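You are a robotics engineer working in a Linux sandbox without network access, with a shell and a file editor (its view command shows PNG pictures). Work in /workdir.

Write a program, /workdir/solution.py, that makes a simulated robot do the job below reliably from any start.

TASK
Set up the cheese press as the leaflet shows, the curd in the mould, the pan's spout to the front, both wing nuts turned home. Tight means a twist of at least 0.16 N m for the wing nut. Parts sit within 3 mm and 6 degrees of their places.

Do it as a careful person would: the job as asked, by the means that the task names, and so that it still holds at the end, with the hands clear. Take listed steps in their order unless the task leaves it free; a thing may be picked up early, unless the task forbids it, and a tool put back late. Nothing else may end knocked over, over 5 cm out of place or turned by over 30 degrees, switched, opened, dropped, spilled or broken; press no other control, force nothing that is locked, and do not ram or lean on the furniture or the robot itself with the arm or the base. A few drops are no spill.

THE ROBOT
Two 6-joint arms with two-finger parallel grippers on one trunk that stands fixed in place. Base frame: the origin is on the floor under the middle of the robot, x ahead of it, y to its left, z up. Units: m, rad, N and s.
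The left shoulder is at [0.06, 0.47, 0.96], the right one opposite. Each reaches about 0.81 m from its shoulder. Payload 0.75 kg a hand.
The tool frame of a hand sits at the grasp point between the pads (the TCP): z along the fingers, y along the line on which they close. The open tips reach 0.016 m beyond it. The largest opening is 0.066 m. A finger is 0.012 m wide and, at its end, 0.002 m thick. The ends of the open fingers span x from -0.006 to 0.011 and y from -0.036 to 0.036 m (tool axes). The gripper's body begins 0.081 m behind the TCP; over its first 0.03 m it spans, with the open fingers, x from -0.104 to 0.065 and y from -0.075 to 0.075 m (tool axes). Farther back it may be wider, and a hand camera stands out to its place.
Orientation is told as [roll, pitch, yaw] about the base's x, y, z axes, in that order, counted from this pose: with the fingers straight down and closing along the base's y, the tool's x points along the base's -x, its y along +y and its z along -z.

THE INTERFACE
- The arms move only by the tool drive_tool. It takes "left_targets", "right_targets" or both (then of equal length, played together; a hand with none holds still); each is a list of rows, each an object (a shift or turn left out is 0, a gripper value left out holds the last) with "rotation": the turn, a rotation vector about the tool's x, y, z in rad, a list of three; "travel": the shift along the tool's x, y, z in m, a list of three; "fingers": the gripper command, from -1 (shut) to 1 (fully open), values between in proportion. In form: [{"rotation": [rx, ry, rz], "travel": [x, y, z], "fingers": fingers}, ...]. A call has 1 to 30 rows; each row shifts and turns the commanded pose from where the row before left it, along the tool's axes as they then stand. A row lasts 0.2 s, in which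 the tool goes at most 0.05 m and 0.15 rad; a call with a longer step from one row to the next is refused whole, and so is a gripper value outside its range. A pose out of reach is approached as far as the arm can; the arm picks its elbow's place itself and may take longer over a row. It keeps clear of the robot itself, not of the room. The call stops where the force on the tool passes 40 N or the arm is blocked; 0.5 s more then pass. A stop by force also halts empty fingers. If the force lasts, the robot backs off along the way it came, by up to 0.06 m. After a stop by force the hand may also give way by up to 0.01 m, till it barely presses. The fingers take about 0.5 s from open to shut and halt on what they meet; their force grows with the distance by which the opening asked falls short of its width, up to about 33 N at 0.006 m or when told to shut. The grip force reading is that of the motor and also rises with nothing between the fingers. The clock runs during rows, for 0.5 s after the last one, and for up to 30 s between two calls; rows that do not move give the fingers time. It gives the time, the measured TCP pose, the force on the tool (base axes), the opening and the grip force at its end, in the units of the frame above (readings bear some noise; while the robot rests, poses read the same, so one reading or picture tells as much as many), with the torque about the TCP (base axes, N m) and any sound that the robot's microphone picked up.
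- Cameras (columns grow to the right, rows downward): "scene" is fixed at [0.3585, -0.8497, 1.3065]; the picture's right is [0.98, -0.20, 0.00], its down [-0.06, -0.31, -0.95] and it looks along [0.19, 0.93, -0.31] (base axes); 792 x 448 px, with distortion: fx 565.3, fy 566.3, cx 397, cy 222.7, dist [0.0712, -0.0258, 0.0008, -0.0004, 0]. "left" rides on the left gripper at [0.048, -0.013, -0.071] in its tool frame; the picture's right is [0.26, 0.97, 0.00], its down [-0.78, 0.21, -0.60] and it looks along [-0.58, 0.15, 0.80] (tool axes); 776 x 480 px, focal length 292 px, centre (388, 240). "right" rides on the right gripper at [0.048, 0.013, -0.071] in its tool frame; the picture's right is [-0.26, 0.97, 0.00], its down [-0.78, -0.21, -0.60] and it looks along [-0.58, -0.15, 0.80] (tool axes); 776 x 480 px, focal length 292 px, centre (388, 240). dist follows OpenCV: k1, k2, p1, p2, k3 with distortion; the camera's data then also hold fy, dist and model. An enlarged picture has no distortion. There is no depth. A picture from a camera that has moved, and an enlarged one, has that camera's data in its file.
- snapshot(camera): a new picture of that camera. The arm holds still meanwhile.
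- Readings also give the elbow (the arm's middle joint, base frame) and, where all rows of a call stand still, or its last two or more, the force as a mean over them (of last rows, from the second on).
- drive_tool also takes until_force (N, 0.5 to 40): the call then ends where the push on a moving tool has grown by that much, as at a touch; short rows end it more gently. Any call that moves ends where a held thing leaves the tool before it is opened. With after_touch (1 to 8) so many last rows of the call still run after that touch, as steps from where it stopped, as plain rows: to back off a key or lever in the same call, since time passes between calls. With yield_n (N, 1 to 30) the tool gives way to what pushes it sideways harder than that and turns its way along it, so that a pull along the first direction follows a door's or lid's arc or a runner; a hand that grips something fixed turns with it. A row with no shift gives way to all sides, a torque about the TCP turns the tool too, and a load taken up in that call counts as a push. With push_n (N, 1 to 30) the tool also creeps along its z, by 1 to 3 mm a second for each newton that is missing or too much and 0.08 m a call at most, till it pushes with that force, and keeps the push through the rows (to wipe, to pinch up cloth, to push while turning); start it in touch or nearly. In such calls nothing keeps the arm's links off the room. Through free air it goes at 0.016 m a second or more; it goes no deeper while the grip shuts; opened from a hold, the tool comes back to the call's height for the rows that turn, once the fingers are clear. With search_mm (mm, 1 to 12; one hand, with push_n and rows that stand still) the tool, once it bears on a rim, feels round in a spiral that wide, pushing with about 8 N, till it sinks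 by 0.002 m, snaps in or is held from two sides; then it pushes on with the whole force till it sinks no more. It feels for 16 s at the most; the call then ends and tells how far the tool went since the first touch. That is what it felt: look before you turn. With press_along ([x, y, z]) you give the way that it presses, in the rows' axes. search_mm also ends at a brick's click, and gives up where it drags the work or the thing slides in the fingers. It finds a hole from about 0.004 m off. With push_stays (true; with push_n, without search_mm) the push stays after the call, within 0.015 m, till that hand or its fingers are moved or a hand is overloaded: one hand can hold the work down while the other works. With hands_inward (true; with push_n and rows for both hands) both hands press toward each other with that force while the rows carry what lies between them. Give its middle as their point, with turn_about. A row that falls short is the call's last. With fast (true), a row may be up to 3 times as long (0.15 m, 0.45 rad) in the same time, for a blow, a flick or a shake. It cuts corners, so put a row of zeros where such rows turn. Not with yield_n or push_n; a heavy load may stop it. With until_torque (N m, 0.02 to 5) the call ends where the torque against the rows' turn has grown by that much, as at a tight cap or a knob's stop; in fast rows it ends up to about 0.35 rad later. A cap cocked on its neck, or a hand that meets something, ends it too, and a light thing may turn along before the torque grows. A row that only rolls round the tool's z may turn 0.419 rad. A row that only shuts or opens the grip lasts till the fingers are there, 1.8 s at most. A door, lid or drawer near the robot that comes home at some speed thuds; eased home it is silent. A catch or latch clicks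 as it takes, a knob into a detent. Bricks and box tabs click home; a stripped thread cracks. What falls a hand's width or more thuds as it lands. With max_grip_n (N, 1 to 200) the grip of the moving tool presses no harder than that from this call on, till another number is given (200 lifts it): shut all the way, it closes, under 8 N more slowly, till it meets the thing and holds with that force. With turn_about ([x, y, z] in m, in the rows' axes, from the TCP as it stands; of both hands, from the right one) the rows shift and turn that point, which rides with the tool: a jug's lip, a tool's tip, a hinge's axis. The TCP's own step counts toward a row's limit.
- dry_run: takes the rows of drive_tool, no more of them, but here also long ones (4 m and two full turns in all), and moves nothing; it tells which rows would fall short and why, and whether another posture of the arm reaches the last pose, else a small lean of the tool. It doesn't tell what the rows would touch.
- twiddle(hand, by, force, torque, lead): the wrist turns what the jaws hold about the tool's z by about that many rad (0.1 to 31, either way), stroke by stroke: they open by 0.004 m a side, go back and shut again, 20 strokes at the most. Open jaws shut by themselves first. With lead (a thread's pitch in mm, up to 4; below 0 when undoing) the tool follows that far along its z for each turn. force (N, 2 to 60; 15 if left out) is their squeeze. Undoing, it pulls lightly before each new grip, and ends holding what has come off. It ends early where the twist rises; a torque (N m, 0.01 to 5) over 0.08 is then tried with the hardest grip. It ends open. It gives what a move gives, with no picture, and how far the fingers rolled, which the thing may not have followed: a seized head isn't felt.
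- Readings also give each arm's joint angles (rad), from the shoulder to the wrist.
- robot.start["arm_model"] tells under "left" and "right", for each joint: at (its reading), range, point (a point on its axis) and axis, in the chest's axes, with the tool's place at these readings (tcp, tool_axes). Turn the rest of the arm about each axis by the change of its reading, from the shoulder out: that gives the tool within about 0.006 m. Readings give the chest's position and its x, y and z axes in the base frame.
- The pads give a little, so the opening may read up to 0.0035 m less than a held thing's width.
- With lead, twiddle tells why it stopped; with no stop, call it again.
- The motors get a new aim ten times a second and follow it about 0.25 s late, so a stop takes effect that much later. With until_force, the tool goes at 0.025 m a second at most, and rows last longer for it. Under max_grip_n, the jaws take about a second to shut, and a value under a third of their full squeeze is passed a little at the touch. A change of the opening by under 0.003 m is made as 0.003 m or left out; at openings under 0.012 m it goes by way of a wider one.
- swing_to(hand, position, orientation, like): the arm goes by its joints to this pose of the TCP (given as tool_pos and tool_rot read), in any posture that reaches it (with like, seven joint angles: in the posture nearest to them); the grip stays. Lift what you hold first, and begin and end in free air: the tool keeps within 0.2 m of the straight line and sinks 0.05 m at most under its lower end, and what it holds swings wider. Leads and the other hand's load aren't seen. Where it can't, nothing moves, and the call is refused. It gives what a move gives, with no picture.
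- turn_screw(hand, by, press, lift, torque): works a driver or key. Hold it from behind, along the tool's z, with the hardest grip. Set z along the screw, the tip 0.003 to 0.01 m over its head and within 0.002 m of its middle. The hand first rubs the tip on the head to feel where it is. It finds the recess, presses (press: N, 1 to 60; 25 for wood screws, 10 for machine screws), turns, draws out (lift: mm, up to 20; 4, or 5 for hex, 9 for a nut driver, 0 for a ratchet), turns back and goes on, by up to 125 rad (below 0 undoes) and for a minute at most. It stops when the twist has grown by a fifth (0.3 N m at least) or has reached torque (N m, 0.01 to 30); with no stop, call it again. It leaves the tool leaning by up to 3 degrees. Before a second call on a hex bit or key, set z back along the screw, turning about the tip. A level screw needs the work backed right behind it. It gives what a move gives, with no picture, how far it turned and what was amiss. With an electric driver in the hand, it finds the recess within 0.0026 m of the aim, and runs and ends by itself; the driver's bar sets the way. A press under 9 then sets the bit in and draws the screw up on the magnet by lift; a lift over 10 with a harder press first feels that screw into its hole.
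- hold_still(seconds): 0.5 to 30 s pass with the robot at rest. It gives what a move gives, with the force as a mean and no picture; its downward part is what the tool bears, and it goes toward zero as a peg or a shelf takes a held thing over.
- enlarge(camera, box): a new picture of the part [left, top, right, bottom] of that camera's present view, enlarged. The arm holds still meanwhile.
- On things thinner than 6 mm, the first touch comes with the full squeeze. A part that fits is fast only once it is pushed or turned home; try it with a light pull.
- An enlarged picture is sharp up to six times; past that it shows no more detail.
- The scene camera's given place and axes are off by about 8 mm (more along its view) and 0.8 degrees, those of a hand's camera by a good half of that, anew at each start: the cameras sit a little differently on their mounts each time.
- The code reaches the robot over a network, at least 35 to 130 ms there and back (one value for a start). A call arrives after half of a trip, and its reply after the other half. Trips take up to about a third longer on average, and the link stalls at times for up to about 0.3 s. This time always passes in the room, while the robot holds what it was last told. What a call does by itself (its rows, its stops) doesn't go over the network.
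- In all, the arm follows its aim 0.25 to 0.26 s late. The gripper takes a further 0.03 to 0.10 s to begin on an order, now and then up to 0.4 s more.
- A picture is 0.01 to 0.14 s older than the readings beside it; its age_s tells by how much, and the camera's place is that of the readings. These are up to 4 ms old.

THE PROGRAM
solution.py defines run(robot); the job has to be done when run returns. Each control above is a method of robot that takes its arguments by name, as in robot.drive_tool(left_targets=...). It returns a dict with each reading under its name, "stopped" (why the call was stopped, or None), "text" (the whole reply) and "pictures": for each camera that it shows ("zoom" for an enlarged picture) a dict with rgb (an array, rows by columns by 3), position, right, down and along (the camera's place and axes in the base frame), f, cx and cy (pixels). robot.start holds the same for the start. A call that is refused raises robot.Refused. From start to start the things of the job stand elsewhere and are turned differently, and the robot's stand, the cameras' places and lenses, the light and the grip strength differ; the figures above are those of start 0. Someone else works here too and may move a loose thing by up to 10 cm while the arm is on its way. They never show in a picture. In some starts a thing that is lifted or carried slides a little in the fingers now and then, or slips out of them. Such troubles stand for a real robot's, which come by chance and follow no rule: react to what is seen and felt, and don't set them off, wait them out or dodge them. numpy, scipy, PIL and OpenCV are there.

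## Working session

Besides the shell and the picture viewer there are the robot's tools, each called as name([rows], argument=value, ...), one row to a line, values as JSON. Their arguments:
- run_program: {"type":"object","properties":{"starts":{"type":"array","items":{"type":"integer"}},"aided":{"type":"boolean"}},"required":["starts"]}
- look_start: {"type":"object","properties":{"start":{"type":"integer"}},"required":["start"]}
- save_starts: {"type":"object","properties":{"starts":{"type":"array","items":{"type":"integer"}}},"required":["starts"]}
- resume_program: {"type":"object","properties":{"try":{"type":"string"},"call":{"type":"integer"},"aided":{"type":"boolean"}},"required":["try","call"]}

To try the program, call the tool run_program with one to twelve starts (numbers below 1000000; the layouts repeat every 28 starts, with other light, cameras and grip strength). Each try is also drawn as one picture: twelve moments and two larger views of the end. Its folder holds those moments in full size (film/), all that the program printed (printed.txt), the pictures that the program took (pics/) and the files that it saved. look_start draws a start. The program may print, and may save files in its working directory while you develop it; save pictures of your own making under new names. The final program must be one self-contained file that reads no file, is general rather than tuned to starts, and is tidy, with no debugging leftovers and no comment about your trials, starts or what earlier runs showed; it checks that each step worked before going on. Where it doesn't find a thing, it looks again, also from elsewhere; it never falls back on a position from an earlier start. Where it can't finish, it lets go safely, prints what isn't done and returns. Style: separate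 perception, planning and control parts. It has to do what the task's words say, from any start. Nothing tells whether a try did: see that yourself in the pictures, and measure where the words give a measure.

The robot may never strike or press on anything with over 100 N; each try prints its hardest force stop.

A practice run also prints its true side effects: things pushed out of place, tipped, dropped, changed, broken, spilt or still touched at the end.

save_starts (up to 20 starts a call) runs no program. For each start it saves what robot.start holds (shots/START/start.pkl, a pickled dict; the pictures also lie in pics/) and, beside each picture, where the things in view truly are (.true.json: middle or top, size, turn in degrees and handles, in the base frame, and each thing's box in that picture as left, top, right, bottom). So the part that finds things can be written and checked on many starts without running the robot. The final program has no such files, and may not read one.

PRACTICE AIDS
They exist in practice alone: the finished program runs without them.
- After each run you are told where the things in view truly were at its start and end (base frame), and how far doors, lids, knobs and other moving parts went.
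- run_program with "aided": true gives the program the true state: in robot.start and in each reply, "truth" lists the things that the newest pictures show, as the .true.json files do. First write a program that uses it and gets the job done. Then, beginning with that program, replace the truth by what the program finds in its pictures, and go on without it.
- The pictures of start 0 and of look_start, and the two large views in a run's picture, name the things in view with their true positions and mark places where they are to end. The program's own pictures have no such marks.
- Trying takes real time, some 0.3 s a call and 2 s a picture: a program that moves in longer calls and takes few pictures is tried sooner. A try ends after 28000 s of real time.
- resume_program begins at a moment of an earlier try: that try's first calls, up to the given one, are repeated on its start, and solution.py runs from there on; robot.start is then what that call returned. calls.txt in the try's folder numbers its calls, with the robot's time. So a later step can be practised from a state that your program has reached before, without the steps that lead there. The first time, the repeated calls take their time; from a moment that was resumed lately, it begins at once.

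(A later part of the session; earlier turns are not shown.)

```bash
cd /workdir && cat src/a_geometry.py src/b_models.py
```

```text
"""Sets up the cheese press as its leaflet shows.

The file has these parts:
  GEOMETRY    poses, the arms' kinematics and the shapes of the hand and of the parts
  PERCEPTION  calibration of the arms and cameras, finding and measuring the parts
  PLANNING    grasps, regrasps, free paths and a working place for the press
  CONTROL     precise moves of the soft arms
  THE JOB     the leaflet's steps, each checked before the next

Lengths are in metres, but in millimetres in the tables of shapes. A pose is a 4 x 4 matrix.
"""
import copy
import functools
import itertools
import math
from dataclasses import dataclass, field

import cv2
import numpy as np
from numpy.linalg import norm
from scipy.ndimage import distance_transform_edt, map_coordinates
from scipy.sparse import csr_matrix
from scipy.sparse.csgraph import dijkstra
from scipy.spatial import ConvexHull
from scipy.spatial.distance import cdist
from scipy.spatial.transform import Rotation

# ======================================================================================
# GEOMETRY
# ======================================================================================

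MM = 0.001
DEG = math.pi / 180
X, Y, Z = np.eye(3)
HOME = np.eye(4)


class Trouble(Exception):
    """A step did not work."""


def unit(v):
    return v / np.maximum(norm(v, axis=-1, keepdims=True), 1e-12)


def wrap(angle, period=2 * math.pi):
    return (angle + period / 2) % period - period / 2


def shift(offset):
    offset = np.asarray(offset, float)
    pose = np.tile(HOME, offset.shape[:-1] + (1, 1))
    pose[..., :3, 3] = offset
    return pose


def turn(axis, angle=1.0):
    vector = np.asarray(angle, float)[..., None] * axis
    pose = np.tile(HOME, vector.shape[:-1] + (1, 1))
    pose[..., :3, :3] = Rotation.from_rotvec(vector.reshape(-1, 3)).as_matrix().reshape(pose[..., :3, :3].shape)
    return pose


def nudge(step):
    """The pose of a shift and a rotation vector."""
    return shift(step[..., :3]) @ turn(step[..., 3:])


def difference(a, b):
    """The shift and the rotation vector that lead from pose a to pose b, in the axes of a."""
    step = invert(a) @ b
    spin = Rotation.from_matrix(step[..., :3, :3].reshape(-1, 3, 3)).as_rotvec()
    return np.concatenate([step[..., :3, 3], spin.reshape(step.shape[:-2] + (3,))], -1)


def invert(pose):
    inverse = np.zeros_like(pose)
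    inverse[..., :3, :3] = np.swapaxes(pose[..., :3, :3], -1, -2)
    inverse[..., :3, 3:] = -inverse[..., :3, :3] @ pose[..., :3, 3:]
    inverse[..., 3, 3] = 1
    return inverse


def carry(pose, points):
    """Takes points from the frame of a pose to the frame in which the pose is given."""
    points = np.asarray(points, float)
    if points.ndim == 1:
        return pose[..., :3, :3] @ points + pose[..., :3, 3]
    return points @ np.swapaxes(pose[..., :3, :3], -1, -2) + pose[..., None, :3, 3]


def place_of(pose):
    return pose[..., :3, 3]


def heading(pose, axis=0):
    return np.arctan2(pose[..., 1, axis], pose[..., 0, axis])


def slant(pose):
    """The angle between the z axis of a pose and the vertical."""
    return np.arccos(np.clip(pose[..., 2, 2], -1, 1))


def levelled(pose):
    return shift(place_of(pose)) @ turn(Z, heading(pose))


def leaning(azimuth, lean, spin=0.0):
    """A hand whose fingers point down, lean toward an azimuth and are spun about their length."""
    return turn(Z, azimuth) @ turn(Y, math.pi - np.asarray(lean)) @ turn(Z, spin)


def combinations(*values):
    return [grid.ravel() for grid in np.meshgrid(*values, indexing="ij")]


def circle(count):
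    return np.arange(count) * 2 * math.pi / count


# ---- Kinematics: waist, shoulder, elbow, forearm roll, wrist bend, wrist roll ----------

UPPER_ARM = np.array([0.05955, 0.0, 0.3])
FOREARM = 0.3
WRIST_TO_TCP = 0.1997
JOINT_RANGE = np.array([[-3.054, -1.815, 0.035, -3.054, -1.832, -3.054],
                        [3.054, 1.221, 3.106, 3.054, 2.199, 3.054]])


def link_poses(shoulder, q):
    """The poses of the upper arm, the forearm, the wrist and the tool."""
    upper = shift(shoulder) @ turn(Z, q[..., 0]) @ turn(Y, q[..., 1])
    fore = upper @ shift(UPPER_ARM) @ turn(Y, q[..., 2])
    wrist = fore @ shift(FOREARM * Z) @ turn(Z, q[..., 3]) @ turn(Y, q[..., 4])
    return upper, fore, wrist, wrist @ turn(Z, q[..., 5]) @ shift(WRIST_TO_TCP * Z)


def tool_pose(shoulder, q):
    return link_poses(shoulder, q)[3]


def joint_angles(shoulder, tool):
    """The posture with the elbow up that gives a tool pose; NaN where it is out of reach."""
    wrist = place_of(tool) - WRIST_TO_TCP * tool[..., :3, 2] - shoulder
    upper, crook = norm(UPPER_ARM), math.atan2(UPPER_ARM[0], UPPER_ARM[2])
    cosine = ((wrist ** 2).sum(-1) - upper ** 2 - FOREARM ** 2) / (2 * upper * FOREARM)
    bend = np.arccos(np.clip(cosine, -1, 1))
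    waist = np.arctan2(wrist[..., 1], wrist[..., 0])
    lift = (np.arctan2(norm(wrist[..., :2], axis=-1), wrist[..., 2]) - crook
            - np.arctan2(FOREARM * np.sin(bend), upper + FOREARM * np.cos(bend)))
    rest = invert(turn(Z, waist) @ turn(Y, lift + bend + crook)) @ tool
    q = np.stack([waist, lift, bend + crook, np.arctan2(rest[..., 1, 2], rest[..., 0, 2]),
                  slant(rest), np.arctan2(rest[..., 2, 1], -rest[..., 2, 0])], -1)
    return np.where((abs(cosine) < 1)[..., None], q, np.nan)


# ---- Solids: each tells its edges, what it hides and how far points are from it --------

def along_lines(starts, ends, step):
    """Points along line segments, and the direction at each."""
    counts = np.maximum(1, np.round(norm(ends - starts, axis=1) / step)).astype(int)
    line = np.repeat(np.arange(len(starts)), counts)
    share = (np.arange(len(line)) - np.repeat(np.cumsum(counts) - counts, counts) + 0.5) / counts[line]
    return starts[line] + share[:, None] * (ends - starts)[line], unit(ends - starts)[line]


def along_ring(radius, centre, step):
    angle = circle(max(12, round(2 * math.pi * radius / step)))
    outward = np.stack([np.cos(angle), np.sin(angle), 0 * angle], 1)
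    return centre + radius * outward, np.cross(Z, outward)


def joined(pieces):
    return tuple(np.concatenate(column) for column in zip(*pieces))


class Lathe:
    """A solid turned about an upright axis; the profile lists (r, z) anticlockwise."""

    def __init__(self, profile, at=(0, 0, 0)):
        self.a = np.array(profile, float) * MM
        self.b = np.roll(self.a, -1, axis=0)
        self.at = np.array(at, float) * MM
        self.corners = np.concatenate([along_ring(r, self.at + z * Z, 1)[0] for r, z in self.a])

    def edges(self, eye, step):
        pieces = [along_ring(r, self.at + z * Z, step) for r, z in self.a if r > 0]
        eye = eye - self.at
        for (r0, z0), (r1, z1) in zip(self.a, self.b):
            if z1 - z0 > 2 * MM and r0 + r1 > 0:
                cosine = (r0 + (r1 - r0) * (eye[2] - z0) / (z1 - z0)) / max(norm(eye[:2]), 1e-9)
                if abs(cosine) < 1:
                    angle = math.atan2(eye[1], eye[0]) + np.array([-1, 1]) * math.acos(cosine)
                    out = np.stack([np.cos(angle), np.sin(angle), 0 * angle], 1)
                    pieces.append(along_lines(self.at + r0 * out + z0 * Z, self.at + r1 * out + z1 * Z, step))
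        return joined(pieces)

    def skin(self, step):
        """Points all over the surface."""
        profile = np.r_[self.a, along_lines(self.a, self.b, step)[0]]
        return np.concatenate([along_ring(r, self.at + z * Z, step)[0] for r, z in profile if r > 0])

    def entry(self, eye, rays):
        """The multiple of each ray at which it first meets the solid."""
        eye = eye - self.at
        (r0, z0), (r1, z1) = self.a.T[:, :, None], self.b.T[:, :, None]
        rise, flare = np.where(z1 == z0, 1e-7, z1 - z0), r1 - r0
        u0, u1 = r0 * rise + flare * (eye[2] - z0), flare * rays[:, 2]
        a = rise ** 2 * (rays[:, :2] ** 2).sum(1) - u1 ** 2
        b = rise ** 2 * (rays[:, :2] @ eye[:2]) - u0 * u1
        c = rise ** 2 * (eye[:2] @ eye[:2]) - u0 ** 2
        with np.errstate(all="ignore"):
            t = (np.array([-1, 1])[:, None, None] * np.sqrt(b * b - a * c) - b) / a
            t = np.where(z1 == z0, (z0 - eye[2]) / rays[:, 2], t)
            r = np.hypot(eye[0] + t * rays[:, 0], eye[1] + t * rays[:, 1])
            share = ((r - r0) * flare + (eye[2] + t * rays[:, 2] - z0) * rise) / (flare ** 2 + rise ** 2)
            return np.where((t > 0) & (share >= 0) & (share <= 1) & (r0 + r1 > 0), t, np.inf).min((0, 1))

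    def distance(self, points):
        points = points - self.at
        r, z = np.hypot(points[:, 0], points[:, 1]), points[:, 2]
        nearest, inside = np.full(len(r), np.inf), np.zeros(len(r), bool)
        for (r0, z0), (r1, z1) in zip(self.a, self.b):
            if r0 + r1 > 0:
                dr, dz = r1 - r0, z1 - z0
                share = np.clip(((r - r0) * dr + (z - z0) * dz) / (dr * dr + dz * dz), 0, 1)
                nearest = np.minimum(nearest, np.hypot(r - r0 - share * dr, z - z0 - share * dz))
                if dz:
                    inside ^= ((z0 > z) != (z1 > z)) & (r < r0 + dr * (z - z0) / dz)
        return np.where(inside, -nearest, nearest)


class Hull:
    """A convex solid round the given corners."""

    def __init__(self, corners):
        self.corners = np.array(corners, float) * MM
        hull = ConvexHull(self.corners)
        self.planes = np.unique(hull.equations.round(7), axis=0)
        ends, normals = [], []
        for face, neighbours in enumerate(hull.neighbors):
            for corner, other in enumerate(neighbours):
                pair = hull.equations[[face, other], :3]
                if other > face and pair[0] @ pair[1] < 0.9999:
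                    ends.append(self.corners[np.delete(hull.simplices[face], corner)])
                    normals.append(pair)
        self.ends, self.normals = np.array(ends), np.array(normals)
        self.sharp = (self.normals[:, 0] * self.normals[:, 1]).sum(1) < math.cos(50 * DEG)

    def edges(self, eye, step):
        facing = np.einsum("efi,ei->ef", self.normals, eye - self.ends[:, 0]) > 0
        shown = (facing[:, 0] != facing[:, 1]) | (facing[:, 0] & self.sharp)
        return along_lines(self.ends[shown, 0], self.ends[shown, 1], step)

    def skin(self, step):
        spans = zip(self.corners.min(0), self.corners.max(0))
        grid = np.stack(combinations(*[np.arange(low + step / 2, high, step) for low, high in spans]), 1)
        heights = grid @ self.planes[:, :3].T + self.planes[:, 3]
        near = (heights < 0).all(1)[:, None] & (heights > -step)
        faces = (grid[:, None] - heights[..., None] * self.planes[:, :3])[near]
        faces = faces[self.distance(faces) < 1e-6]
        return np.r_[self.corners, along_lines(self.ends[:, 0], self.ends[:, 1], step)[0], faces]

    def entry(self, eye, rays):
        speed = self.planes[:, :3] @ rays.T
        t = -(self.planes @ np.append(eye, 1))[:, None] / np.where(speed == 0, 1e-12, speed)
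        first, last = np.where(speed < 0, t, 0).max(0), np.where(speed >= 0, t, np.inf).min(0)
        return np.where(first < last, first, np.inf)

    def distance(self, points):
        return (self.planes[:, :3] @ points.T + self.planes[:, 3:]).max(0)


def box(xs, ys, zs):
    return Hull(list(itertools.product(xs, ys, zs)))


def slab(length, width, z0, z1, rounding):
    arc = [(length / 2 - rounding * (1 - math.cos(a)), width / 2 - rounding * (1 - math.sin(a)))
           for a in np.linspace(0, math.pi / 2, 4)]
    return Hull([(x * i, y * j, z) for x, y in arc for i in (-1, 1) for j in (-1, 1) for z in (z0, z1)])


class Placed:
    """A solid or a shape at a pose."""

    def __init__(self, shape, pose):
        self.shape, self.pose, self.inverse = shape, pose, invert(pose)
        self.corners = carry(pose, shape.corners)

    def edges(self, eye, step):
        points, directions = self.shape.edges(carry(self.inverse, eye), step)
        return carry(self.pose, points), directions @ self.pose[:3, :3].T

    def entry(self, eye, rays):
        return self.shape.entry(carry(self.inverse, eye), rays @ self.pose[:3, :3])

    def distance(self, points):
        return self.shape.distance(carry(self.inverse, points))


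class Shape:
    """Solids that make one body, with the rims of drilled holes as (radius, x, y, z)."""

    def __init__(self, *solids, holes=()):
        self.solids, self.holes = solids, np.array(holes, float) * MM
        self.corners = np.concatenate([solid.corners for solid in solids])
        self.low, self.high = self.corners.min(0), self.corners.max(0)
        self.centre = (self.low + self.high) / 2
        self.radius = norm(self.corners - self.centre, axis=1).max()

    def edges(self, eye, step):
        return joined([solid.edges(eye, step) for solid in self.solids]
                      + [along_ring(hole[0], hole[1:], step) for hole in self.holes])

    def entry(self, eye, rays):
        first = np.full(len(rays), np.inf)
        near = norm(np.cross(unit(rays), self.centre - eye), axis=1) < self.radius
        if near.any():
            first[near] = np.min([solid.entry(eye, rays[near]) for solid in self.solids], 0)
        return first

    def distance(self, points):
        return np.min([solid.distance(points) for solid in self.solids], 0)

    def skin(self, step):
        return np.concatenate([solid.skin(step) for solid in self.solids])

    def hull(self):
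        return Hull(self.corners / MM)


# ---- The hand, in the tool frame --------------------------------------------------------

FULL_OPENING = 0.066
PICTURE_SIZE, FOCAL_LENGTH = np.array([776, 480]), 292.0
CAMERA_MOUNT = {"left": nudge(np.array([0.04806, -0.01282, -0.07036, -0.54401, -0.4187, 1.26392])),
                "right": nudge(np.array([0.04806, 0.01274, -0.07101, -0.44755, -0.5824, 1.75929]))}
FINGER_TIP = np.array([3.9, 0, 16.1]) * MM

# A finger's corners as (x, distance out from the jaw, z).
FINGER_BLADE = ([(x, out, 16.1) for x in (-1.1, 8.9) for out in (0, 2)]
                + [(x, out, -40) for x in (-21.3, 19.6) for out in (5.6, 26.2)])
FINGER_ROOT = [(x, out, z) for x, z in ((-21, -38), (19, -38), (-28, -62), (31, -52), (22, -84), (-26, -84))
               for out in (5, 33)]
FINGER_EDGES = np.array([[(8.59, 2.05, 16.1), (18.04, 21.88, -30)], [(8.9, 0, 16.1), (17.53, 5.05, -30)],
                         [(-1.12, 0, 16.06), (-21.27, 5.52, -40)], [(8.9, 0, 16.1), (-1.12, 0, 16.06)],
                         [(2.35, 1.88, -1.25), (7.74, 5.05, -30)], [(2.35, 1.88, -1.25), (-11.16, 5.52, -40)]])
HAND_BODY = [box((-30, 28), (-75, 75), (-110, -81)), box((-105, -45), (-23, 23), (-132, -81)),
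             box((42, 65), (-26, 26), (-100, -72)), box((-45, 30), (-30, 30), (-200, -110))]
HAND_CORNERS = np.concatenate([solid.corners for solid in HAND_BODY])


def both_fingers(corners, opening):
    return [(np.array(corners) + [0, opening / MM / 2, 0]) * [1, side, 1] for side in (1, -1)]


@functools.lru_cache(64)
def fingers_shape(opening):
    return Shape(*[Hull(corners) for piece in (FINGER_BLADE, FINGER_ROOT) for corners in both_fingers(piece, opening)])


def hand_shape(opening):
    return Shape(*fingers_shape(opening).solids, *HAND_BODY)


class FingerEdges:
    """The sharp edges of the open fingers, which the hand's camera always sees."""
    centre, radius = np.array([0, 0, -0.01]), 0.04

    def __init__(self, opening):
        self.lines = np.concatenate(both_fingers(FINGER_EDGES, opening)) * MM

    def edges(self, _eye, step):
        return along_lines(self.lines[:, 0], self.lines[:, 1], step)

    @staticmethod
    def entry(_eye, rays):
        return np.full(len(rays), np.inf)


# ---- The parts; each stands on the origin of its frame ----------------------------------

ROD_X, ROD_TOP, BASE_TOP = 0.095, 0.235, 0.028
WING = [(8, 3.3), (18, 8), (23, 17), (23, 20.5), (19.3, 24), (15.4, 23.7), (8, 14.2)]

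PLINTH, PLINTH_ROOM = slab(240, 160, 2, 28, 12), Shape(slab(280, 200, -10, 60, 30))
PLINTH_RIM = along_lines(*PLINTH.ends[(PLINTH.ends[..., 2] < 3 * MM).all(1)].swapaxes(0, 1), 8 * MM)[0] + 5 * MM * Z
RODS = [Lathe([(0, 0), (7.2, 0), (7.2, 6.5), (3.8, 6.5), (3.8, 206), (3, 207), (0, 207)], (x, 0, 28)) for x in (-95, 95)]
PEGS = [Lathe([(0, 0), (3.5, 0), (3.5, 7), (1.5, 9.5), (0, 9.5)], (x, y, 28)) for x in (-45.7, 45.7) for y in (-45.7, 45.7)]
RESTS = Shape(*[box((-18, 18), (y - 8, y + 8), (10, 18)) for y in (-20, -85)])
STAKES = Shape(*[Lathe([(0, 0), (3.5, 0), (3.5, 16), (0, 16)], (0, y, 10)) for y in (50, 110)])
UPRIGHT, ON_ITS_SIDE, UPSIDE_DOWN = turn(X, np.array([0, 90, 180]) * DEG)


@dataclass(eq=False)
class Kind:
    """A kind of thing. Its shape repeats after a turn by the period (0: round), and if reversible, upside down."""
    name: str
    material: str
    shape: Shape
    period: float = 0.0
    reversible: bool = False
    rests: tuple = (UPRIGHT,)


BASE = Kind("base", "wood", Shape(PLINTH, *RODS, *PEGS), math.pi)
PAN = Kind("pan", "pale", Shape(
    Lathe([(0, 0), (60, 0), (60, 18), (57.4, 18), (56.4, 16), (56.4, 3.5), (0, 3.5)]),
    box((-9, -7), (-88, -59), (5, 15)), box((7, 9), (-88, -59), (5, 15)), box((-7, 7), (-88, -59), (5, 7))), 2 * math.pi)
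GRID = Kind("grid", "green", Shape(
    Lathe([(0, 0), (55.5, 0), (55.5, 5), (45, 5), (45, 11.5), (42.3, 11.5), (40.6, 9), (40.6, 5), (0, 5)]),
    box((49, 53), (-10, 10), (5, 34))), 2 * math.pi)
MOULD = Kind("mould", "pale", Shape(Lathe([(36, 0), (39, 0), (39, 75), (36.7, 75), (36, 73)])),
             rests=(UPRIGHT, ON_ITS_SIDE))
CURD = Kind("curd", "curd", Shape(Lathe([(0, 0), (29, 0), (32, 4), (32, 51), (28, 55), (0, 55)])), reversible=True,
            rests=(UPRIGHT, ON_ITS_SIDE))
FOLLOWER = Kind("follower", "blue", Shape(Lathe([(0, 0), (35.5, 0), (35.5, 10), (9, 10), (9, 26), (7, 28), (0, 28)])))
PUSHER = Kind("pusher", "wood", Shape(
    Lathe([(11, 0), (18, 0), (18, 50), (6, 50), (6, 62), (4, 64), (0, 64), (0, 21), (9.7, 21), (9.7, 1.5)])),
    rests=(UPRIGHT, ON_ITS_SIDE))
BAR = Kind("bar", "wood", Shape(slab(232, 36, 0, 20, 6), holes=[(5, -95, 0, 20), (5, 95, 0, 20), (6.5, 0, 0, 20)]),
           math.pi, reversible=True)
SPRING = Kind("spring", "coil", Shape(Lathe([(6.3, 0.4), (8.7, 0.4), (8.7, 39.6), (6.3, 39.6)])), reversible=True,
              rests=(UPRIGHT, ON_ITS_SIDE))
WASHER = Kind("washer", "dark", Shape(Lathe([(4.25, 0), (13, 0), (13, 5), (5, 5), (4.25, 4.2)])), reversible=True)
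NUT = Kind("nut", "brass", Shape(Lathe([(5, 0), (9, 0), (9, 14), (5, 14), (4.2, 13), (4.2, 1)]),
                                 *[Hull([(side * x, y, z) for x, z in WING for y in (-2, 2)]) for side in (-1, 1)]),
           math.pi, rests=(UPRIGHT, ON_ITS_SIDE))
BOARD = Kind("board", "board", Shape(slab(270, 320, 0, 10, 15)), math.pi)
```

```bash
cd /workdir && cat src/c_vision.py src/d_calibration.py
```

```text
# ======================================================================================
# PERCEPTION
# ======================================================================================

class View:
    """A picture and the pose of the camera that took it."""

    def __init__(self, picture, pose):
        self.rgb = np.ascontiguousarray(picture["rgb"], np.uint8)
        self.focal, self.centre = picture["f"], np.array([picture["cx"], picture["cy"]]) - PIXEL_CENTRE
        self.size = np.array(self.rgb.shape[1::-1])
        self.pose = pose
        self.blockers = []
        self._blurred = {}

    @property
    def eye(self):
        return place_of(self.pose)

    def project(self, points):
        local = carry(invert(self.pose), points)
        depth = np.maximum(local[..., 2], 1e-3)
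        return local[..., :2] / depth[..., None] * self.focal + self.centre, depth

    def rays(self, pixels):
        flat = (pixels - self.centre) / self.focal
        return np.concatenate([flat, np.ones_like(flat[..., :1])], -1) @ self.pose[:3, :3].T

    def on_level(self, pixels, height):
        rays = self.rays(pixels)
        return self.eye + rays * (height - self.eye[2]) / np.minimum(rays[..., 2:], -1e-3)

    def frames(self, pixels, margin=2):
        return ((pixels >= margin) & (pixels < self.size - 1 - margin)).all(-1)

    def shows(self, points, bodies=()):
        """Which points lie in the picture with neither the fingers nor a body in front."""
        shown = self.frames(self.project(points)[0])
        for shape, pose in itertools.chain(self.blockers, bodies):
            if shown.any():
                eye = carry(invert(pose), self.eye)
                rays = (points[shown] - self.eye) @ pose[:3, :3]
                shown[shown] = shape.entry(eye, rays) > 1 - 0.6 * MM / norm(rays, axis=1)
        return shown

    def colours(self, pixels, blur=1.0):
        """The colours at a table of pixels."""
        level = max(0, round(2 * math.log2(blur)))
        if level not in self._blurred:
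            self._blurred[level] = cv2.GaussianBlur(np.float32(self.rgb), (0, 0), 0.7 * 2 ** (level / 2))
        return cv2.remap(self._blurred[level], np.float32(pixels), None, cv2.INTER_LINEAR,
                         borderMode=cv2.BORDER_REPLICATE)


def blank_view(pose):
    """What a hand camera would frame from a pose."""
    return View({"rgb": np.zeros((*PICTURE_SIZE[::-1], 3), np.uint8), "f": FOCAL_LENGTH,
                 "cx": PICTURE_SIZE[0] / 2, "cy": PICTURE_SIZE[1] / 2}, pose)


TONES = np.float32([[0.2, 0.3, 0.1], [1.5, -1.5, 0], [0, 1.2, -1.2]]).T
PIXEL_CENTRE = 0.5


# ---- Fitting a shape's edges to pictures ----------------------------------------------

@dataclass
class EdgeTrace:
    """Contrast across the expected edges of a body, sampled along their normals."""
    gain: np.ndarray
    stride: np.ndarray
    contrast: np.ndarray
    weight: np.ndarray

    SAMPLES = 9

    def peaks(self):
        """Where contrast peaks (in strides off the expected edge), and how strongly."""
        before, here, after = self.contrast[:, :-2], self.contrast[:, 1:-1], self.contrast[:, 2:]
        peak = (here > before) & (here >= after)
        offset = np.where(peak, 0.5 * (before - after) / np.minimum(before - 2 * here + after, -1e-9), 0)
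        return np.arange(1 - self.SAMPLES, self.SAMPLES) + offset, peak * here ** 2 / (here ** 2 + 0.05 ** 2)


def visible_edges(view, shape, pose, others=(), step=None):
    eye = carry(invert(pose), view.eye)
    step = step or min(shape.radius / 20, max(0.1, norm(eye - shape.centre) - shape.radius) * 12 / view.focal)
    points, directions = shape.edges(eye, step)
    points, directions = carry(pose, points), directions @ pose[:3, :3].T
    shown = view.shows(points, [(shape, pose), *others])
    return points[shown], directions[shown]


def trace_edges(view, points, directions, pivot, reach):
    pixels, depth = view.project(points)
    tangent = view.project(points + 0.1 * MM * directions)[0] - pixels
    weight = np.minimum(1, norm(tangent, axis=1) * depth / (0.1 * MM * view.focal))
    tangent = unit(tangent)
    normal = tangent[:, ::-1] * [1, -1]
    stride = max(0.7, reach * view.focal / np.median(depth) / (EdgeTrace.SAMPLES - 1))
    across = np.arange(-EdgeTrace.SAMPLES - 1, EdgeTrace.SAMPLES + 2) * stride
    table = pixels[:, None] + across[:, None] * normal[:, None]
    colours = np.array([view.colours(table + k * max(1.5, stride) * tangent[:, None], stride) for k in (-1, 0, 1)])
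    left, middle, right = colours / np.exp(np.log(colours[1] + 20).mean(1, keepdims=True)) @ TONES
    mean = (left + middle + right) / 3
    contrast = norm(mean[:, 2:] - mean[:, :-2], axis=2) - 0.5 * norm(left - right, axis=2)[:, 1:-1]
    local = np.c_[normal * view.focal, -(normal * (pixels - view.centre)).sum(1)] / depth[:, None]
    pull = local @ view.pose[:3, :3].T / stride
    gain = np.c_[pull, np.cross(points - place_of(pivot), pull)].reshape(-1, 2, 3) @ pivot[:3, :3]
    return EdgeTrace(gain.reshape(-1, 6), stride * depth / view.focal, np.maximum(contrast, 0), weight)


def trace_body(views, shape, pose, pivot, reach, others=(), step=None):
    traces = []
    for view in views:
        points, directions = visible_edges(view, shape, pose, others, step)
        if len(points) > 5:
            traces.append(vars(trace_edges(view, points, directions, pivot, reach)).values())
    return EdgeTrace(*joined(traces)) if traces else None


def matched_edges(trace, step, tolerance):
    """For each point the offset of the most likely edge, and the trust in it."""
    offsets, strength = trace.peaks()
    likelihood = strength * np.exp(-0.5 * ((offsets - (trace.gain @ step)[:, None]) / tolerance) ** 2)
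    best = likelihood.argmax(1)[:, None]
    return np.take_along_axis(offsets, best, 1)[:, 0], np.take_along_axis(likelihood, best, 1)[:, 0] * trace.weight


def best_jump(trace, spread):
    """The one of many trial steps that lays the most edges on contrast."""
    limit = np.minimum(2.5 * spread, (trace.SAMPLES - 1) / np.maximum(np.percentile(abs(trace.gain), 90, axis=0), 1e-9))
    trials = np.random.default_rng(0).uniform(-1, 1, (1200, 6)) * limit
    trials[:400] *= np.linspace(0, 1, 400)[:, None]
    keep = slice(None, None, 1 + len(trace.gain) // 600)
    worth = np.pad(trace.contrast[keep] / (trace.contrast[keep] + 0.1) * trace.weight[keep, None], ((0, 0), (1, 1)))
    column = np.clip(np.rint(trials @ trace.gain[keep].T) + trace.SAMPLES + 1, 0, worth.shape[1] - 1).astype(int)
    return trials[worth[np.arange(len(worth)), column].sum(1).argmax()]


def fit_pose(views, shape, pose, spread, reaches, pivot=None, others=()):
    """Moves a body until its edges lie on those in the pictures.

    The spread tells how far off the pose may be along and about the axes of the pivot; the reaches how
    far edges are looked for, round by round. Returns the pose and the share of edges that were found.
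    """
    pivot = shift(carry(pose, shape.centre)) if pivot is None else pivot
    spread, held = np.maximum(spread, 1e-6), invert(pivot) @ pose
    total, support = np.zeros(6), 0.0
    for number, reach in enumerate(reaches):
        moved = pivot @ nudge(total)
        trace = trace_body(views, shape, moved @ held, moved, reach, others)
        if trace is None:
            return pose, 0.0
        step = best_jump(trace, spread) if number == 0 else np.zeros(6)
        for tolerance in (2.5, 2.0, 1.5, 1.2, 1.0):
            offset, trust = matched_edges(trace, step, tolerance)
            weighted = trace.gain.T * trust * min(60 / len(trust), 0.4)
            step = np.linalg.solve(weighted @ trace.gain + np.diag(spread ** -2), weighted @ offset - total / spread ** 2)
        total = difference(pivot, moved @ nudge(step))
        support = matched_edges(trace, step, 1.2)[1].sum() / trace.weight.sum()
    return pivot @ nudge(total) @ held, support


def seek_pose(views, shape, pose, spread, reaches, pivot=None, others=()):
    """Like fit_pose; where that finds few edges, it is tried again from guesses round the first."""
    best = fit_pose(views, shape, pose, spread, reaches, pivot, others)
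    if best[1] < 0.5 and reaches[0] > 5 * MM:
        pivot = shift(carry(pose, shape.centre)) if pivot is None else pivot
        for step in np.random.default_rng(0).choice([-1.5, 0, 1.5], (8, 6)) * spread:
            guess = pivot @ nudge(step) @ invert(pivot)
            other = fit_pose(views, shape, guess @ pose, spread, reaches, guess @ pivot, others)
            best = other if other[1] > best[1] + 0.04 else best
    return best


# ---- Calibration: the cameras against the fingers, the joints against the counter's speckles ----

class Shot(View):
    """A picture of a hand camera, with the joint readings at which it was taken."""

    def __init__(self, picture, arm):
        super().__init__(picture, None)
        told = shift(picture["position"])
        axes = np.stack([picture["right"], picture["down"], picture["along"]], 1)
        told[:3, :3] = Rotation.from_matrix(axes).as_matrix()
        self.arm, self.opening = arm, arm.opening
        self.reading = joint_angles(arm.shoulder, told @ invert(CAMERA_MOUNT[arm.side]))
        self.calibrate()

    def calibrate(self):
        self.tool = tool_pose(self.arm.shoulder, self.reading + self.arm.offsets)
        self.pose = self.tool @ self.arm.mount
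        self.blockers = [(fingers_shape(self.opening), self.tool)]

    def in_hand(self):
        """The same picture, with the tool frame for its world."""
        view = copy.copy(self)
        view.pose, view.blockers = self.arm.mount, [(fingers_shape(self.opening), HOME)]
        return view

    def free_of_fingers(self):
        mask = np.full(self.rgb.shape[:2], 255, np.uint8)
        for solid in fingers_shape(self.opening).solids:
            outline = self.project(carry(self.tool, solid.corners))[0].clip(-9000, 9000)
            cv2.fillConvexPoly(mask, cv2.convexHull(outline.astype(np.int32)), 0)
        return cv2.erode(mask, np.ones((7, 7), np.uint8))


def calibrate_camera(arm, shots):
    views = [shot.in_hand() for shot in shots]
    for view in views:
        view.blockers = []
    spread = np.r_[[4 * MM] * 3, [0.6 * DEG] * 3]
    fits = [fit_pose(views, FingerEdges(shots[0].opening), shift(guess * MM), spread,
                     np.array([6, 3, 1.5, 1, 0.5, 0.5]) * MM, pivot=arm.mount)
            for guess in np.r_[[[0, 0, 0]], 5 * np.eye(3), -5 * np.eye(3), np.outer([10, -10], arm.mount[:3, 2])]]
    fingers, support = max(fits, key=lambda fit: fit[1])
    arm.mount = invert(fingers) @ arm.mount
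    return support


class Chart:
    """A level patch of the workplace as a picture from straight above."""

    def __init__(self, low, high, cell):
        self.low, self.cell = np.array(low, float), cell
        rows, columns = np.ceil((np.array(high) - low) / cell).astype(int)
        self.spots = self.spot(np.stack(np.meshgrid(np.arange(columns), np.arange(rows)), -1))

    def spot(self, pixels):
        return self.low + np.asarray(pixels)[..., ::-1] * self.cell

    def pixel(self, spots):
        return ((np.asarray(spots)[..., :2] - self.low) / self.cell)[..., ::-1]

    def lookup(self, shot, height):
        """The shot's pixel for each spot on a level, and how steeply it is seen there (0: not at all)."""
        points = np.dstack([self.spots, np.full(self.spots.shape[:2], height)])
        pixels = shot.project(points)[0].astype(np.float32)
        seen = cv2.remap(shot.free_of_fingers(), pixels, None, cv2.INTER_NEAREST) > 0
        return pixels, np.float32(seen * (shot.eye[2] - height) / norm(points - shot.eye, axis=-1))


WORKPLACE = ([0.2, -0.85], [0.9, 0.85])
USUAL_COUNTER_HEIGHT = 0.91


def speckles(shot, chart, height):
    pixels, steepness = chart.lookup(shot, height)
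    grey = cv2.remap(cv2.cvtColor(shot.rgb, cv2.COLOR_RGB2GRAY), pixels, None, cv2.INTER_LINEAR)
    mask = cv2.erode(np.uint8(steepness > 0.6), np.ones((11, 11), np.uint8))
    sift = cv2.SIFT_create(2500, contrastThreshold=0.012)
    unique = {point.pt: point for point in sift.detect(grey, mask) if point.size < 8}
    points, looks = sift.compute(grey, [cv2.KeyPoint(*point.pt, point.size, 0) for point in unique.values()])
    return chart.spot(np.reshape([point.pt for point in points], (-1, 2))), looks


def common_speckles(first, second):
    """The same spots of the counter in two charts, which may lie some centimetres apart."""
    (spots_a, looks_a), (spots_b, looks_b) = first, second
    if min(len(spots_a), len(spots_b)) < 20:
        return None
    near = np.uint8(cdist(spots_a, spots_b) < 0.09)
    matches = cv2.BFMatcher().knnMatch(looks_a, looks_b, 2, near)
    pairs = np.array([(m[0].queryIdx, m[0].trainIdx) for m in matches
                      if len(m) == 2 and m[0].distance < 0.75 * m[1].distance])
    if len(pairs) < 20:
        return None
    a, b = spots_a[pairs[:, 0]], spots_b[pairs[:, 1]]
    agree = cv2.findHomography(a, b, cv2.RANSAC, 1.2 * MM)[1].ravel() > 0
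    keep = np.flatnonzero(agree)[::1 + agree.sum() // 50]
    return (a[keep], b[keep]) if agree.sum() >= 15 else None


def calibrate_joints(arms, shots):
    """Finds the joints' offsets and the counter's height; returns that height and the misfit left."""
    chart = Chart(*WORKPLACE, 1.2 * MM)
    features = [speckles(shot, chart, USUAL_COUNTER_HEIGHT) for shot in shots]
    owners, rays = [], []
    for i, j in itertools.combinations(range(len(shots)), 2):
        common = common_speckles(features[i], features[j])
        if common is not None:
            owners += [(i, j)] * len(common[0])
            rays.append([carry(invert(shots[k].pose), np.insert(spots, 2, USUAL_COUNTER_HEIGHT, axis=1))
                         for k, spots in zip((i, j), common)])
    if len(owners) < 200:
        raise Trouble("the counter shows too little pattern to calibrate the arms")
    owners, rays = np.array(owners).T, np.concatenate(rays, axis=1)
    arm_of = [arms.index(shot.arm) for shot in shots]
    shoulders, mounts = np.array([arm.shoulder for arm in arms]), np.array([arm.mount for arm in arms])
    readings = np.array([shot.reading for shot in shots])
    jitter = np.r_[[0.1 * MM] * 3, [0.5e-3] * 3]
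    spread = np.r_[0.03, np.tile(np.r_[0.02, 0.02, 0.02, 0.06, 0.03, 0.06, [0.15 * MM] * 3, [1.5e-3] * 3], len(arms)),
                   np.tile(jitter, len(shots))]

    def unpack(x):
        x = x * spread
        per_arm, per_shot = x[1:1 + 12 * len(arms)].reshape(-1, 12), x[1 + 12 * len(arms):].reshape(-1, 6)
        return USUAL_COUNTER_HEIGHT + x[0], per_arm[:, :6], mounts @ nudge(per_arm[:, 6:]), nudge(per_shot)

    def gaps(x):
        height, offsets, cameras, shakes = unpack(x)
        poses = (tool_pose(shoulders[arm_of], readings + offsets[arm_of]) @ cameras[arm_of] @ shakes)[owners]
        ways = np.einsum("...ij,...j->...i", poses[..., :3, :3], rays)
        spots = poses[..., :2, 3] + ways[..., :2] * (height - poses[..., 2:3, 3]) / ways[..., 2:]
        return spots[0] - spots[1]

    x = np.zeros(len(spread))
    for tolerance in np.array([40, 10, 4, 2, 1, 0.6, 0.6, 0.6]) * MM:
        gap = gaps(x)
        weight = np.repeat(1 / (1 + (gap ** 2).sum(1) / tolerance ** 2) / tolerance, 2)
        slope = np.stack([(gaps(x + step) - gap).ravel() * 1e3 for step in 1e-3 * np.eye(len(x))], 1) * weight[:, None]
        x -= np.linalg.solve(slope.T @ slope + np.eye(len(x)), slope.T @ (gap.ravel() * weight) + x)
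    height, offsets, cameras, _ = unpack(x)
    for arm, offset, camera in zip(arms, offsets, cameras):
        arm.offsets, arm.mount = offset, camera
    for shot in shots:
        shot.calibrate()
    return height, np.median(norm(gaps(x), axis=1))
```

```bash
cd /workdir && cat src/e_search.py src/f_world.py
```

```text
# ---- Finding things: colours say where to look, edges say what is there -----------------

# The mean and the spread of a material's log brightness, warmth and purple tint.
MATERIALS = {"dark": [(4.0, -0.03, -0.01), (0.35, 0.08, 0.03)], "board": [(4.35, 0.34, 0.07), (0.3, 0.1, 0.035)],
             "wood": [(4.95, 0.25, -0.06), (0.3, 0.06, 0.03)], "brass": [(4.4, 0.52, -0.23), (0.5, 0.13, 0.08)],
             "curd": [(5.2, 0.1, -0.07), (0.25, 0.045, 0.025)], "green": [(4.8, -0.07, -0.45), (0.3, 0.07, 0.1)],
             "blue": [(4.7, -0.45, -0.03), (0.3, 0.09, 0.04)], "pale": [(4.95, 0.01, 0.0), (0.4, 0.06, 0.025)]}


def material_odds(rgb):
    """How likely each pixel shows each material (0 to 255); the picture's greys set its white balance."""
    tone = np.log(cv2.GaussianBlur(np.float32(rgb), (0, 0), 1.3) + 8) @ np.float32([[0, 0.5, 0.5], [1, 0, -1], [0, -0.5, 0.5]])
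    for _ in range(2):
        tone[..., 1:] -= np.median(tone[norm(tone[..., 1:], axis=-1) < 0.2][::20, 1:], axis=0)
    odds = np.array([(1 + np.square((tone - mean) / spread) @ np.float32([1 / 8] * 3)) ** -6
                     for mean, spread in np.float32([*MATERIALS.values()])])
    odds = dict(zip(MATERIALS, odds / (odds.sum(0) + 1e-5)))
    grey = np.float32(rgb[..., 1])
    glitter = cv2.GaussianBlur(abs(grey - cv2.GaussianBlur(grey, (0, 0), 2)), (0, 0), 2)
    odds["coil"] = (odds["pale"] + odds["dark"]) * glitter ** 2 / (glitter ** 2 + 16 ** 2)
    return {material: np.uint8(255 * share) for material, share in odds.items()}


def best_views(shots, point, count):
    """The shots that show a point largest and most from above."""
    shown = [shot for shot in shots if shot.shows(point[None])[0]]
    return sorted(shown, key=lambda shot: -shot.focal * (shot.eye - point)[2] / norm(shot.eye - point) ** 2)[:count]


def edge_support(views, shape, pose, others=()):
    trace = trace_body(views, shape, pose, pose, 2 * MM, others)
    return matched_edges(trace, np.zeros(6), 1.2)[1].sum() / trace.weight.sum() if trace else 0.0


def stencil(shape, orientation, cell):
    """Weighs a shape's outline from above against a band round it."""
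    half = math.ceil(shape.radius / cell) + 6
    spots = (np.indices((2 * half + 1,) * 2).reshape(2, -1).T - half) * cell
    rays = np.insert(spots, 2, -50, axis=1) @ orientation[:3, :3]
    inside = np.float32(np.isfinite(shape.entry(shape.centre + 50 * orientation[2, :3], rays))).reshape(2 * half + 1, -1)
    band = cv2.dilate(inside, np.ones((11, 11))) - cv2.dilate(inside, np.ones((3, 3)))
    return inside / inside.sum() - band / band.sum()


class Survey:
    """What a number of shots agree to show of the workplace."""
    CELL, LOW = 2 * MM, 16 * MM

    def __init__(self, shots, height):
        self.shots, self.height, self.chart = shots, height, Chart(*WORKPLACE, self.CELL)
        self.odds = [material_odds(shot.rgb) for shot in shots]
        self.levels = {}

    def share(self, material, level=LOW):
        """The share of a material in the views of each spot on a level above the counter."""
        if level not in self.levels:
            votes, total = 0, 0.02
            for shot, odds in zip(self.shots, self.odds):
                pixels, steepness = self.chart.lookup(shot, self.height + level)
                weight = (steepness > 0.4) * steepness ** 4
                votes += weight * np.array([cv2.remap(layer, pixels, None, cv2.INTER_LINEAR) for layer in odds.values()])
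                total += weight
            self.levels[level] = dict(zip(self.odds[0], votes / total / 255))
        return self.levels[level][material]

    def guesses(self, kind):
        """Likely poses of a thing by its colour and outline, with their scores."""
        coarse = math.ceil(kind.shape.radius / 0.045)
        for rest in kind.rests:
            stature = np.ptp(carry(rest, kind.shape.corners)[:, 2])
            share = self.share(kind.material)
            if 0.036 < stature < 0.1:
                share = np.minimum(share, self.share(kind.material, round(stature, 2)))
            share = cv2.blur(share, (coarse, coarse))[::coarse, ::coarse]
            pattern = stencil(kind.shape, rest, coarse * self.CELL)
            period = 2 * math.pi if rest is ON_ITS_SIDE else kind.period
            yaws = np.arange(0, period + 1e-6, min(0.3, 0.012 / kind.shape.radius))
            scores = np.array([cv2.filter2D(share, -1, cv2.warpAffine(
                pattern, cv2.getRotationMatrix2D((len(pattern) // 2,) * 2, yaw / DEG, 1), pattern.shape)) for yaw in yaws])
            best = scores.max(0)
            for row, column in np.argwhere((best == cv2.dilate(best, np.ones((11, 11)))) & (best > 0.08)):
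                pose = turn(Z, yaws[scores[:, row, column].argmax()]) @ rest @ shift(-kind.shape.centre)
                foot = self.height - carry(pose, kind.shape.corners)[:, 2].min()
                yield best[row, column], shift([*self.chart.spots[row * coarse, column * coarse], foot]) @ pose


# ---- What is known of the workplace ------------------------------------------------------

@dataclass(eq=False)
class Thing:
    kind: Kind
    pose: np.ndarray

    @property
    def body(self):
        return self.kind.shape, self.pose

    @property
    def centre(self):
        return carry(self.pose, self.kind.shape.centre)

    @property
    def corners(self):
        return carry(self.pose, self.kind.shape.corners)

    def distance(self, points):
        return self.kind.shape.distance(carry(invert(self.pose), points))


@dataclass
class Load:
    """A held thing: its pose in the tool frame, its width there and how well it was last seen."""
    thing: Thing
    pose: np.ndarray
    width: float
    support: float = 0.5


class World:
    """The counter, the things on it and the backdrop: the leaflet and whatever else stands behind the work."""
    BACKDROP_SLOPE = 0.4

    def __init__(self, height):
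        self.height, self.things, self.fixtures = height, [], []
        self.seated = {}
        self.front, self.side = None, None
        self.chart, self.backdrop = None, None

    def all(self, kind):
        return [thing for thing in self.things if thing.kind is kind]

    @property
    def base(self):
        return self.all(BASE)[0]

    @property
    def press(self):
        return [self.base, *self.seated.values()]

    def move_press(self, pose):
        """Takes the parts that are seated along with the base."""
        move = pose @ invert(self.base.pose)
        for part in self.press:
            part.pose = move @ part.pose

    def with_pose(self, thing, pose):
        """A copy in which one thing stands elsewhere."""
        world = copy.copy(self)
        world.things = [Thing(other.kind, pose) if other is thing else other for other in self.things]
        return world

    def bodies(self, without=()):
        return [thing.body for thing in self.things if thing not in without] + self.fixtures

    def ground(self, points):
        """The height of the counter, board, rest or plinth under points."""
        points = np.atleast_2d(points)
        floors = [board.body for board in self.all(BOARD)] + [(PLINTH, base.pose) for base in self.all(BASE)]
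        heights = np.full(len(points), self.height)
        for shape, pose in floors + [body for body in self.fixtures if body[0] is RESTS]:
            top = shape.corners[:, 2].max()
            probes = carry(invert(pose), points) * [1, 1, 0] + (top - MM) * Z
            heights = np.where(shape.distance(probes) < 0, np.maximum(heights, self.height + top), heights)
        return heights

    def room_behind(self, points):
        """How far points are from the backdrop."""
        if self.backdrop is None:
            return np.ones(len(points))
        sheared = points[:, :2] - np.outer(points[:, 2] - self.height, [self.BACKDROP_SLOPE, 0])
        return map_coordinates(self.backdrop, self.chart.pixel(sheared).T[::-1], order=1, mode="nearest")

    def has_room_for(self, thing):
        """Whether a thing could be there: near the boards, before the backdrop and in no other thing."""
        centre = thing.centre[None]
        for other in self.things:
            solid = {BOARD: None, BASE: PLINTH}.get(other.kind, other.kind.shape.hull)
            if solid and Placed(solid, other.pose).distance(centre)[0] < (-5 if other.kind is BASE else 6) * MM:
                return False
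        if self.backdrop is None:
            return centre[0, 0] < 0.7
        return (self.room_behind(centre)[0] > -0.05 and centre[0, 0] > self.front - 0.02
                and min(board.distance(centre)[0] for board in self.all(BOARD)) < 0.22)

    def chart_counter(self, survey):
        """Finds the counter's edges, which are a little beyond the boards, and the backdrop."""
        self.chart, dark = survey.chart, survey.share("dark", 0)
        spots = np.dstack([self.chart.spots, np.full(self.chart.spots.shape[:2], self.height + 5 * MM)])
        x, y = spots[:, 0, 0], spots[0, :, 1]
        near, self.side = np.min([board.corners[:, :2].min(0) for board in self.all(BOARD)], 0)
        beyond = (np.median(dark[:, abs(y) < 0.3], axis=1) < 0.5) & (x < near - 0.01)
        self.front = np.clip(x[beyond].max(initial=0), near - 0.045, near - 0.012)
        known = np.min([thing.distance(spots.reshape(-1, 3)) for thing in self.things], 0).reshape(dark.shape) < 8 * MM
        behind = np.outer(x > min(board.centre[0] for board in self.all(BOARD)) + 0.135, y > self.side - 0.07)
        foreign = cv2.morphologyEx(np.uint8((dark < 0.25) & behind & ~known), cv2.MORPH_OPEN, np.ones((15, 15)))
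        foreign = cv2.morphologyEx(np.maximum.accumulate(foreign, 0), cv2.MORPH_CLOSE, np.ones((1, 41)))
        self.backdrop = (distance_transform_edt(1 - foreign) - distance_transform_edt(foreign)) * self.chart.cell

    def chart_fixtures(self, survey):
        """One of the boards carries two rests and two stakes."""
        wood = survey.share("wood", 20 * MM)
        marks = np.array([solid.corners.mean(0) for solid in STAKES.solids + RESTS.solids])
        marks = np.r_[marks[:2], marks[2:] + 16 * MM * X, marks[2:] - 16 * MM * X]
        poses = [board.pose @ turn(Z, angle) for board in self.all(BOARD) for angle in (0, math.pi)]
        pose = max(poses, key=lambda pose: np.median(map_coordinates(wood, survey.chart.pixel(carry(pose, marks)).T[::-1])))
        self.fixtures = [(RESTS, pose), (STAKES, pose)]


SURE, DOUBTFUL = 0.48, 0.25


def measure_afresh(world, shots, kind, pose):
    """Fits a thing from a rough guess; returns it with the share of its edges that were found."""
    shape, centre = kind.shape, carry(pose, kind.shape.centre)
    ground = world.ground(centre)[0]
    pose = shift((ground - world.height) * Z) @ pose
    views, others = best_views(shots, np.array([*centre[:2], ground + 0.01]), 5), world.bodies(world.all(BOARD))
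    propped = world.ground(carry(pose, shape.corners * 1.1)).max() > ground and kind not in (BASE, BOARD)
    tilt = 10 * DEG if propped or slant(pose) > 1 else 1 * DEG
    reach = np.clip(shape.radius / 4, 6 * MM, 12 * MM)
    spread = np.r_[reach / 2, reach / 2, 4 * MM if propped else 1 * MM, tilt, tilt, 10 * DEG]
    pose, support = fit_pose(views, shape, pose, spread, [reach, reach / 2, 3 * MM], others=others)
    if kind.period == 2 * math.pi:
        pose = max(pose @ turn(Z, circle(40)), key=lambda turned: edge_support(views, shape, turned, others))
    pose, support = fit_pose(views, shape, pose, spread / 2, np.array([4, 2, 1.5]) * MM, others=others)
    shown, whole = (sum(len(visible_edges(view, shape, pose, hiding)[0]) for view in views) for hiding in (others, ()))
    return Thing(kind, pose), support * min(1, len(views) / 2, 1.5 * shown / max(whole, 1))


def search(world, survey, kind, near=None):
    """Things of a kind that are not yet known, with their support: first the sure ones, then the doubtful."""
    doubtful = []
    for _, pose in sorted(survey.guesses(kind), key=lambda guess: -guess[0]):
        guess = Thing(kind, pose)
        if world.has_room_for(guess) and (near is None or norm(guess.centre[:2] - near[:2]) < 0.2):
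            thing, support = measure_afresh(world, survey.shots, kind, pose)
            if support > SURE and world.has_room_for(thing):
                yield thing, support
            else:
                doubtful.append((thing, support))
            if len(doubtful) > 0.6 / kind.shape.radius:
                break
    for thing, support in sorted(doubtful, key=lambda find: -find[1])[:4]:
        if support > DOUBTFUL and world.has_room_for(thing):
            yield thing, support


# ---- Keeping track of things ---------------------------------------------------------------

SEEN = 0.3


def doubt(across, upward, tilt, spin):
    """How far a pose may be off, from millimetres and degrees."""
    return np.array([across * MM, across * MM, upward * MM, tilt * DEG, tilt * DEG, spin * DEG])


def narrowing(reach):
    """Search widths that halve down to a millimetre."""
    return [*reach * MM / 2.0 ** np.arange(math.ceil(math.log2(reach))), MM]


def measure_thing(world, shots, thing, spread, reach):
    """Corrects the pose of a thing from pictures; false if they do not show it there."""
    others = world.bodies([thing, *world.all(BOARD), *[shot.arm.load.thing for shot in shots if shot.arm.load]])
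    pose, support = seek_pose(shots, *thing.body, spread, narrowing(reach), others=others)
    if support > SEEN:
        thing.pose = pose
    return support > SEEN


def measure_press(world, shots, spread, reach, pivot=None):
    """Corrects the pose of the base with all that is seated on it; false if the pictures do not show it there."""
    whole = Shape(*[Placed(part.kind.shape, invert(world.base.pose) @ part.pose) for part in world.press])
    others = world.bodies([*world.press, *world.all(BOARD), *[shot.arm.load.thing for shot in shots if shot.arm.load]])
    pose, support = seek_pose(shots, whole, world.base.pose, spread, narrowing(reach), pivot, others)
    if support > SEEN:
        world.move_press(levelled(pose))
    return support > SEEN


def measure_load(shot, load):
    """Corrects the pose of a thing in the fingers; false if it is not seen."""
    shape, views, pivot = load.thing.kind.shape, [shot.in_hand()], shift(FINGER_TIP - 4 * MM * Z)
    scale = np.repeat([MM, DEG], 3)
    pose, support = fit_pose(views, shape, load.pose, scale * [2, 1, 2, 2, 4, 2], narrowing(3), pivot)
    if support < max(SEEN, 0.9 * load.support):
        slid = seek_pose(views, shape, load.pose, scale * [5, 1, 5, 3, 10, 3], narrowing(10), pivot)
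        pose, support = slid if slid[1] > support + 0.04 else (pose, support)
    if support > SEEN:
        load.pose, load.support = pose, support
    return support > SEEN


def lettering(shot, base, side):
    """How much busier the middle of a long side of the plinth is than its ends."""
    x, z = np.meshgrid(np.arange(-100, 100, 0.4), np.arange(9, 18, 0.4))
    points = carry(base.pose, np.stack([x, np.full_like(x, side * 80), z], -1) * MM)
    strip = shot.colours(shot.project(points)[0]).mean((0, 2))
    busy = abs(np.log(strip / np.convolve(strip, np.ones(15) / 15, "same")))
    return np.median(busy[abs(x[0]) < 48]) / np.median(busy[(abs(x[0]) > 60) & (abs(x[0]) < 95)])
```

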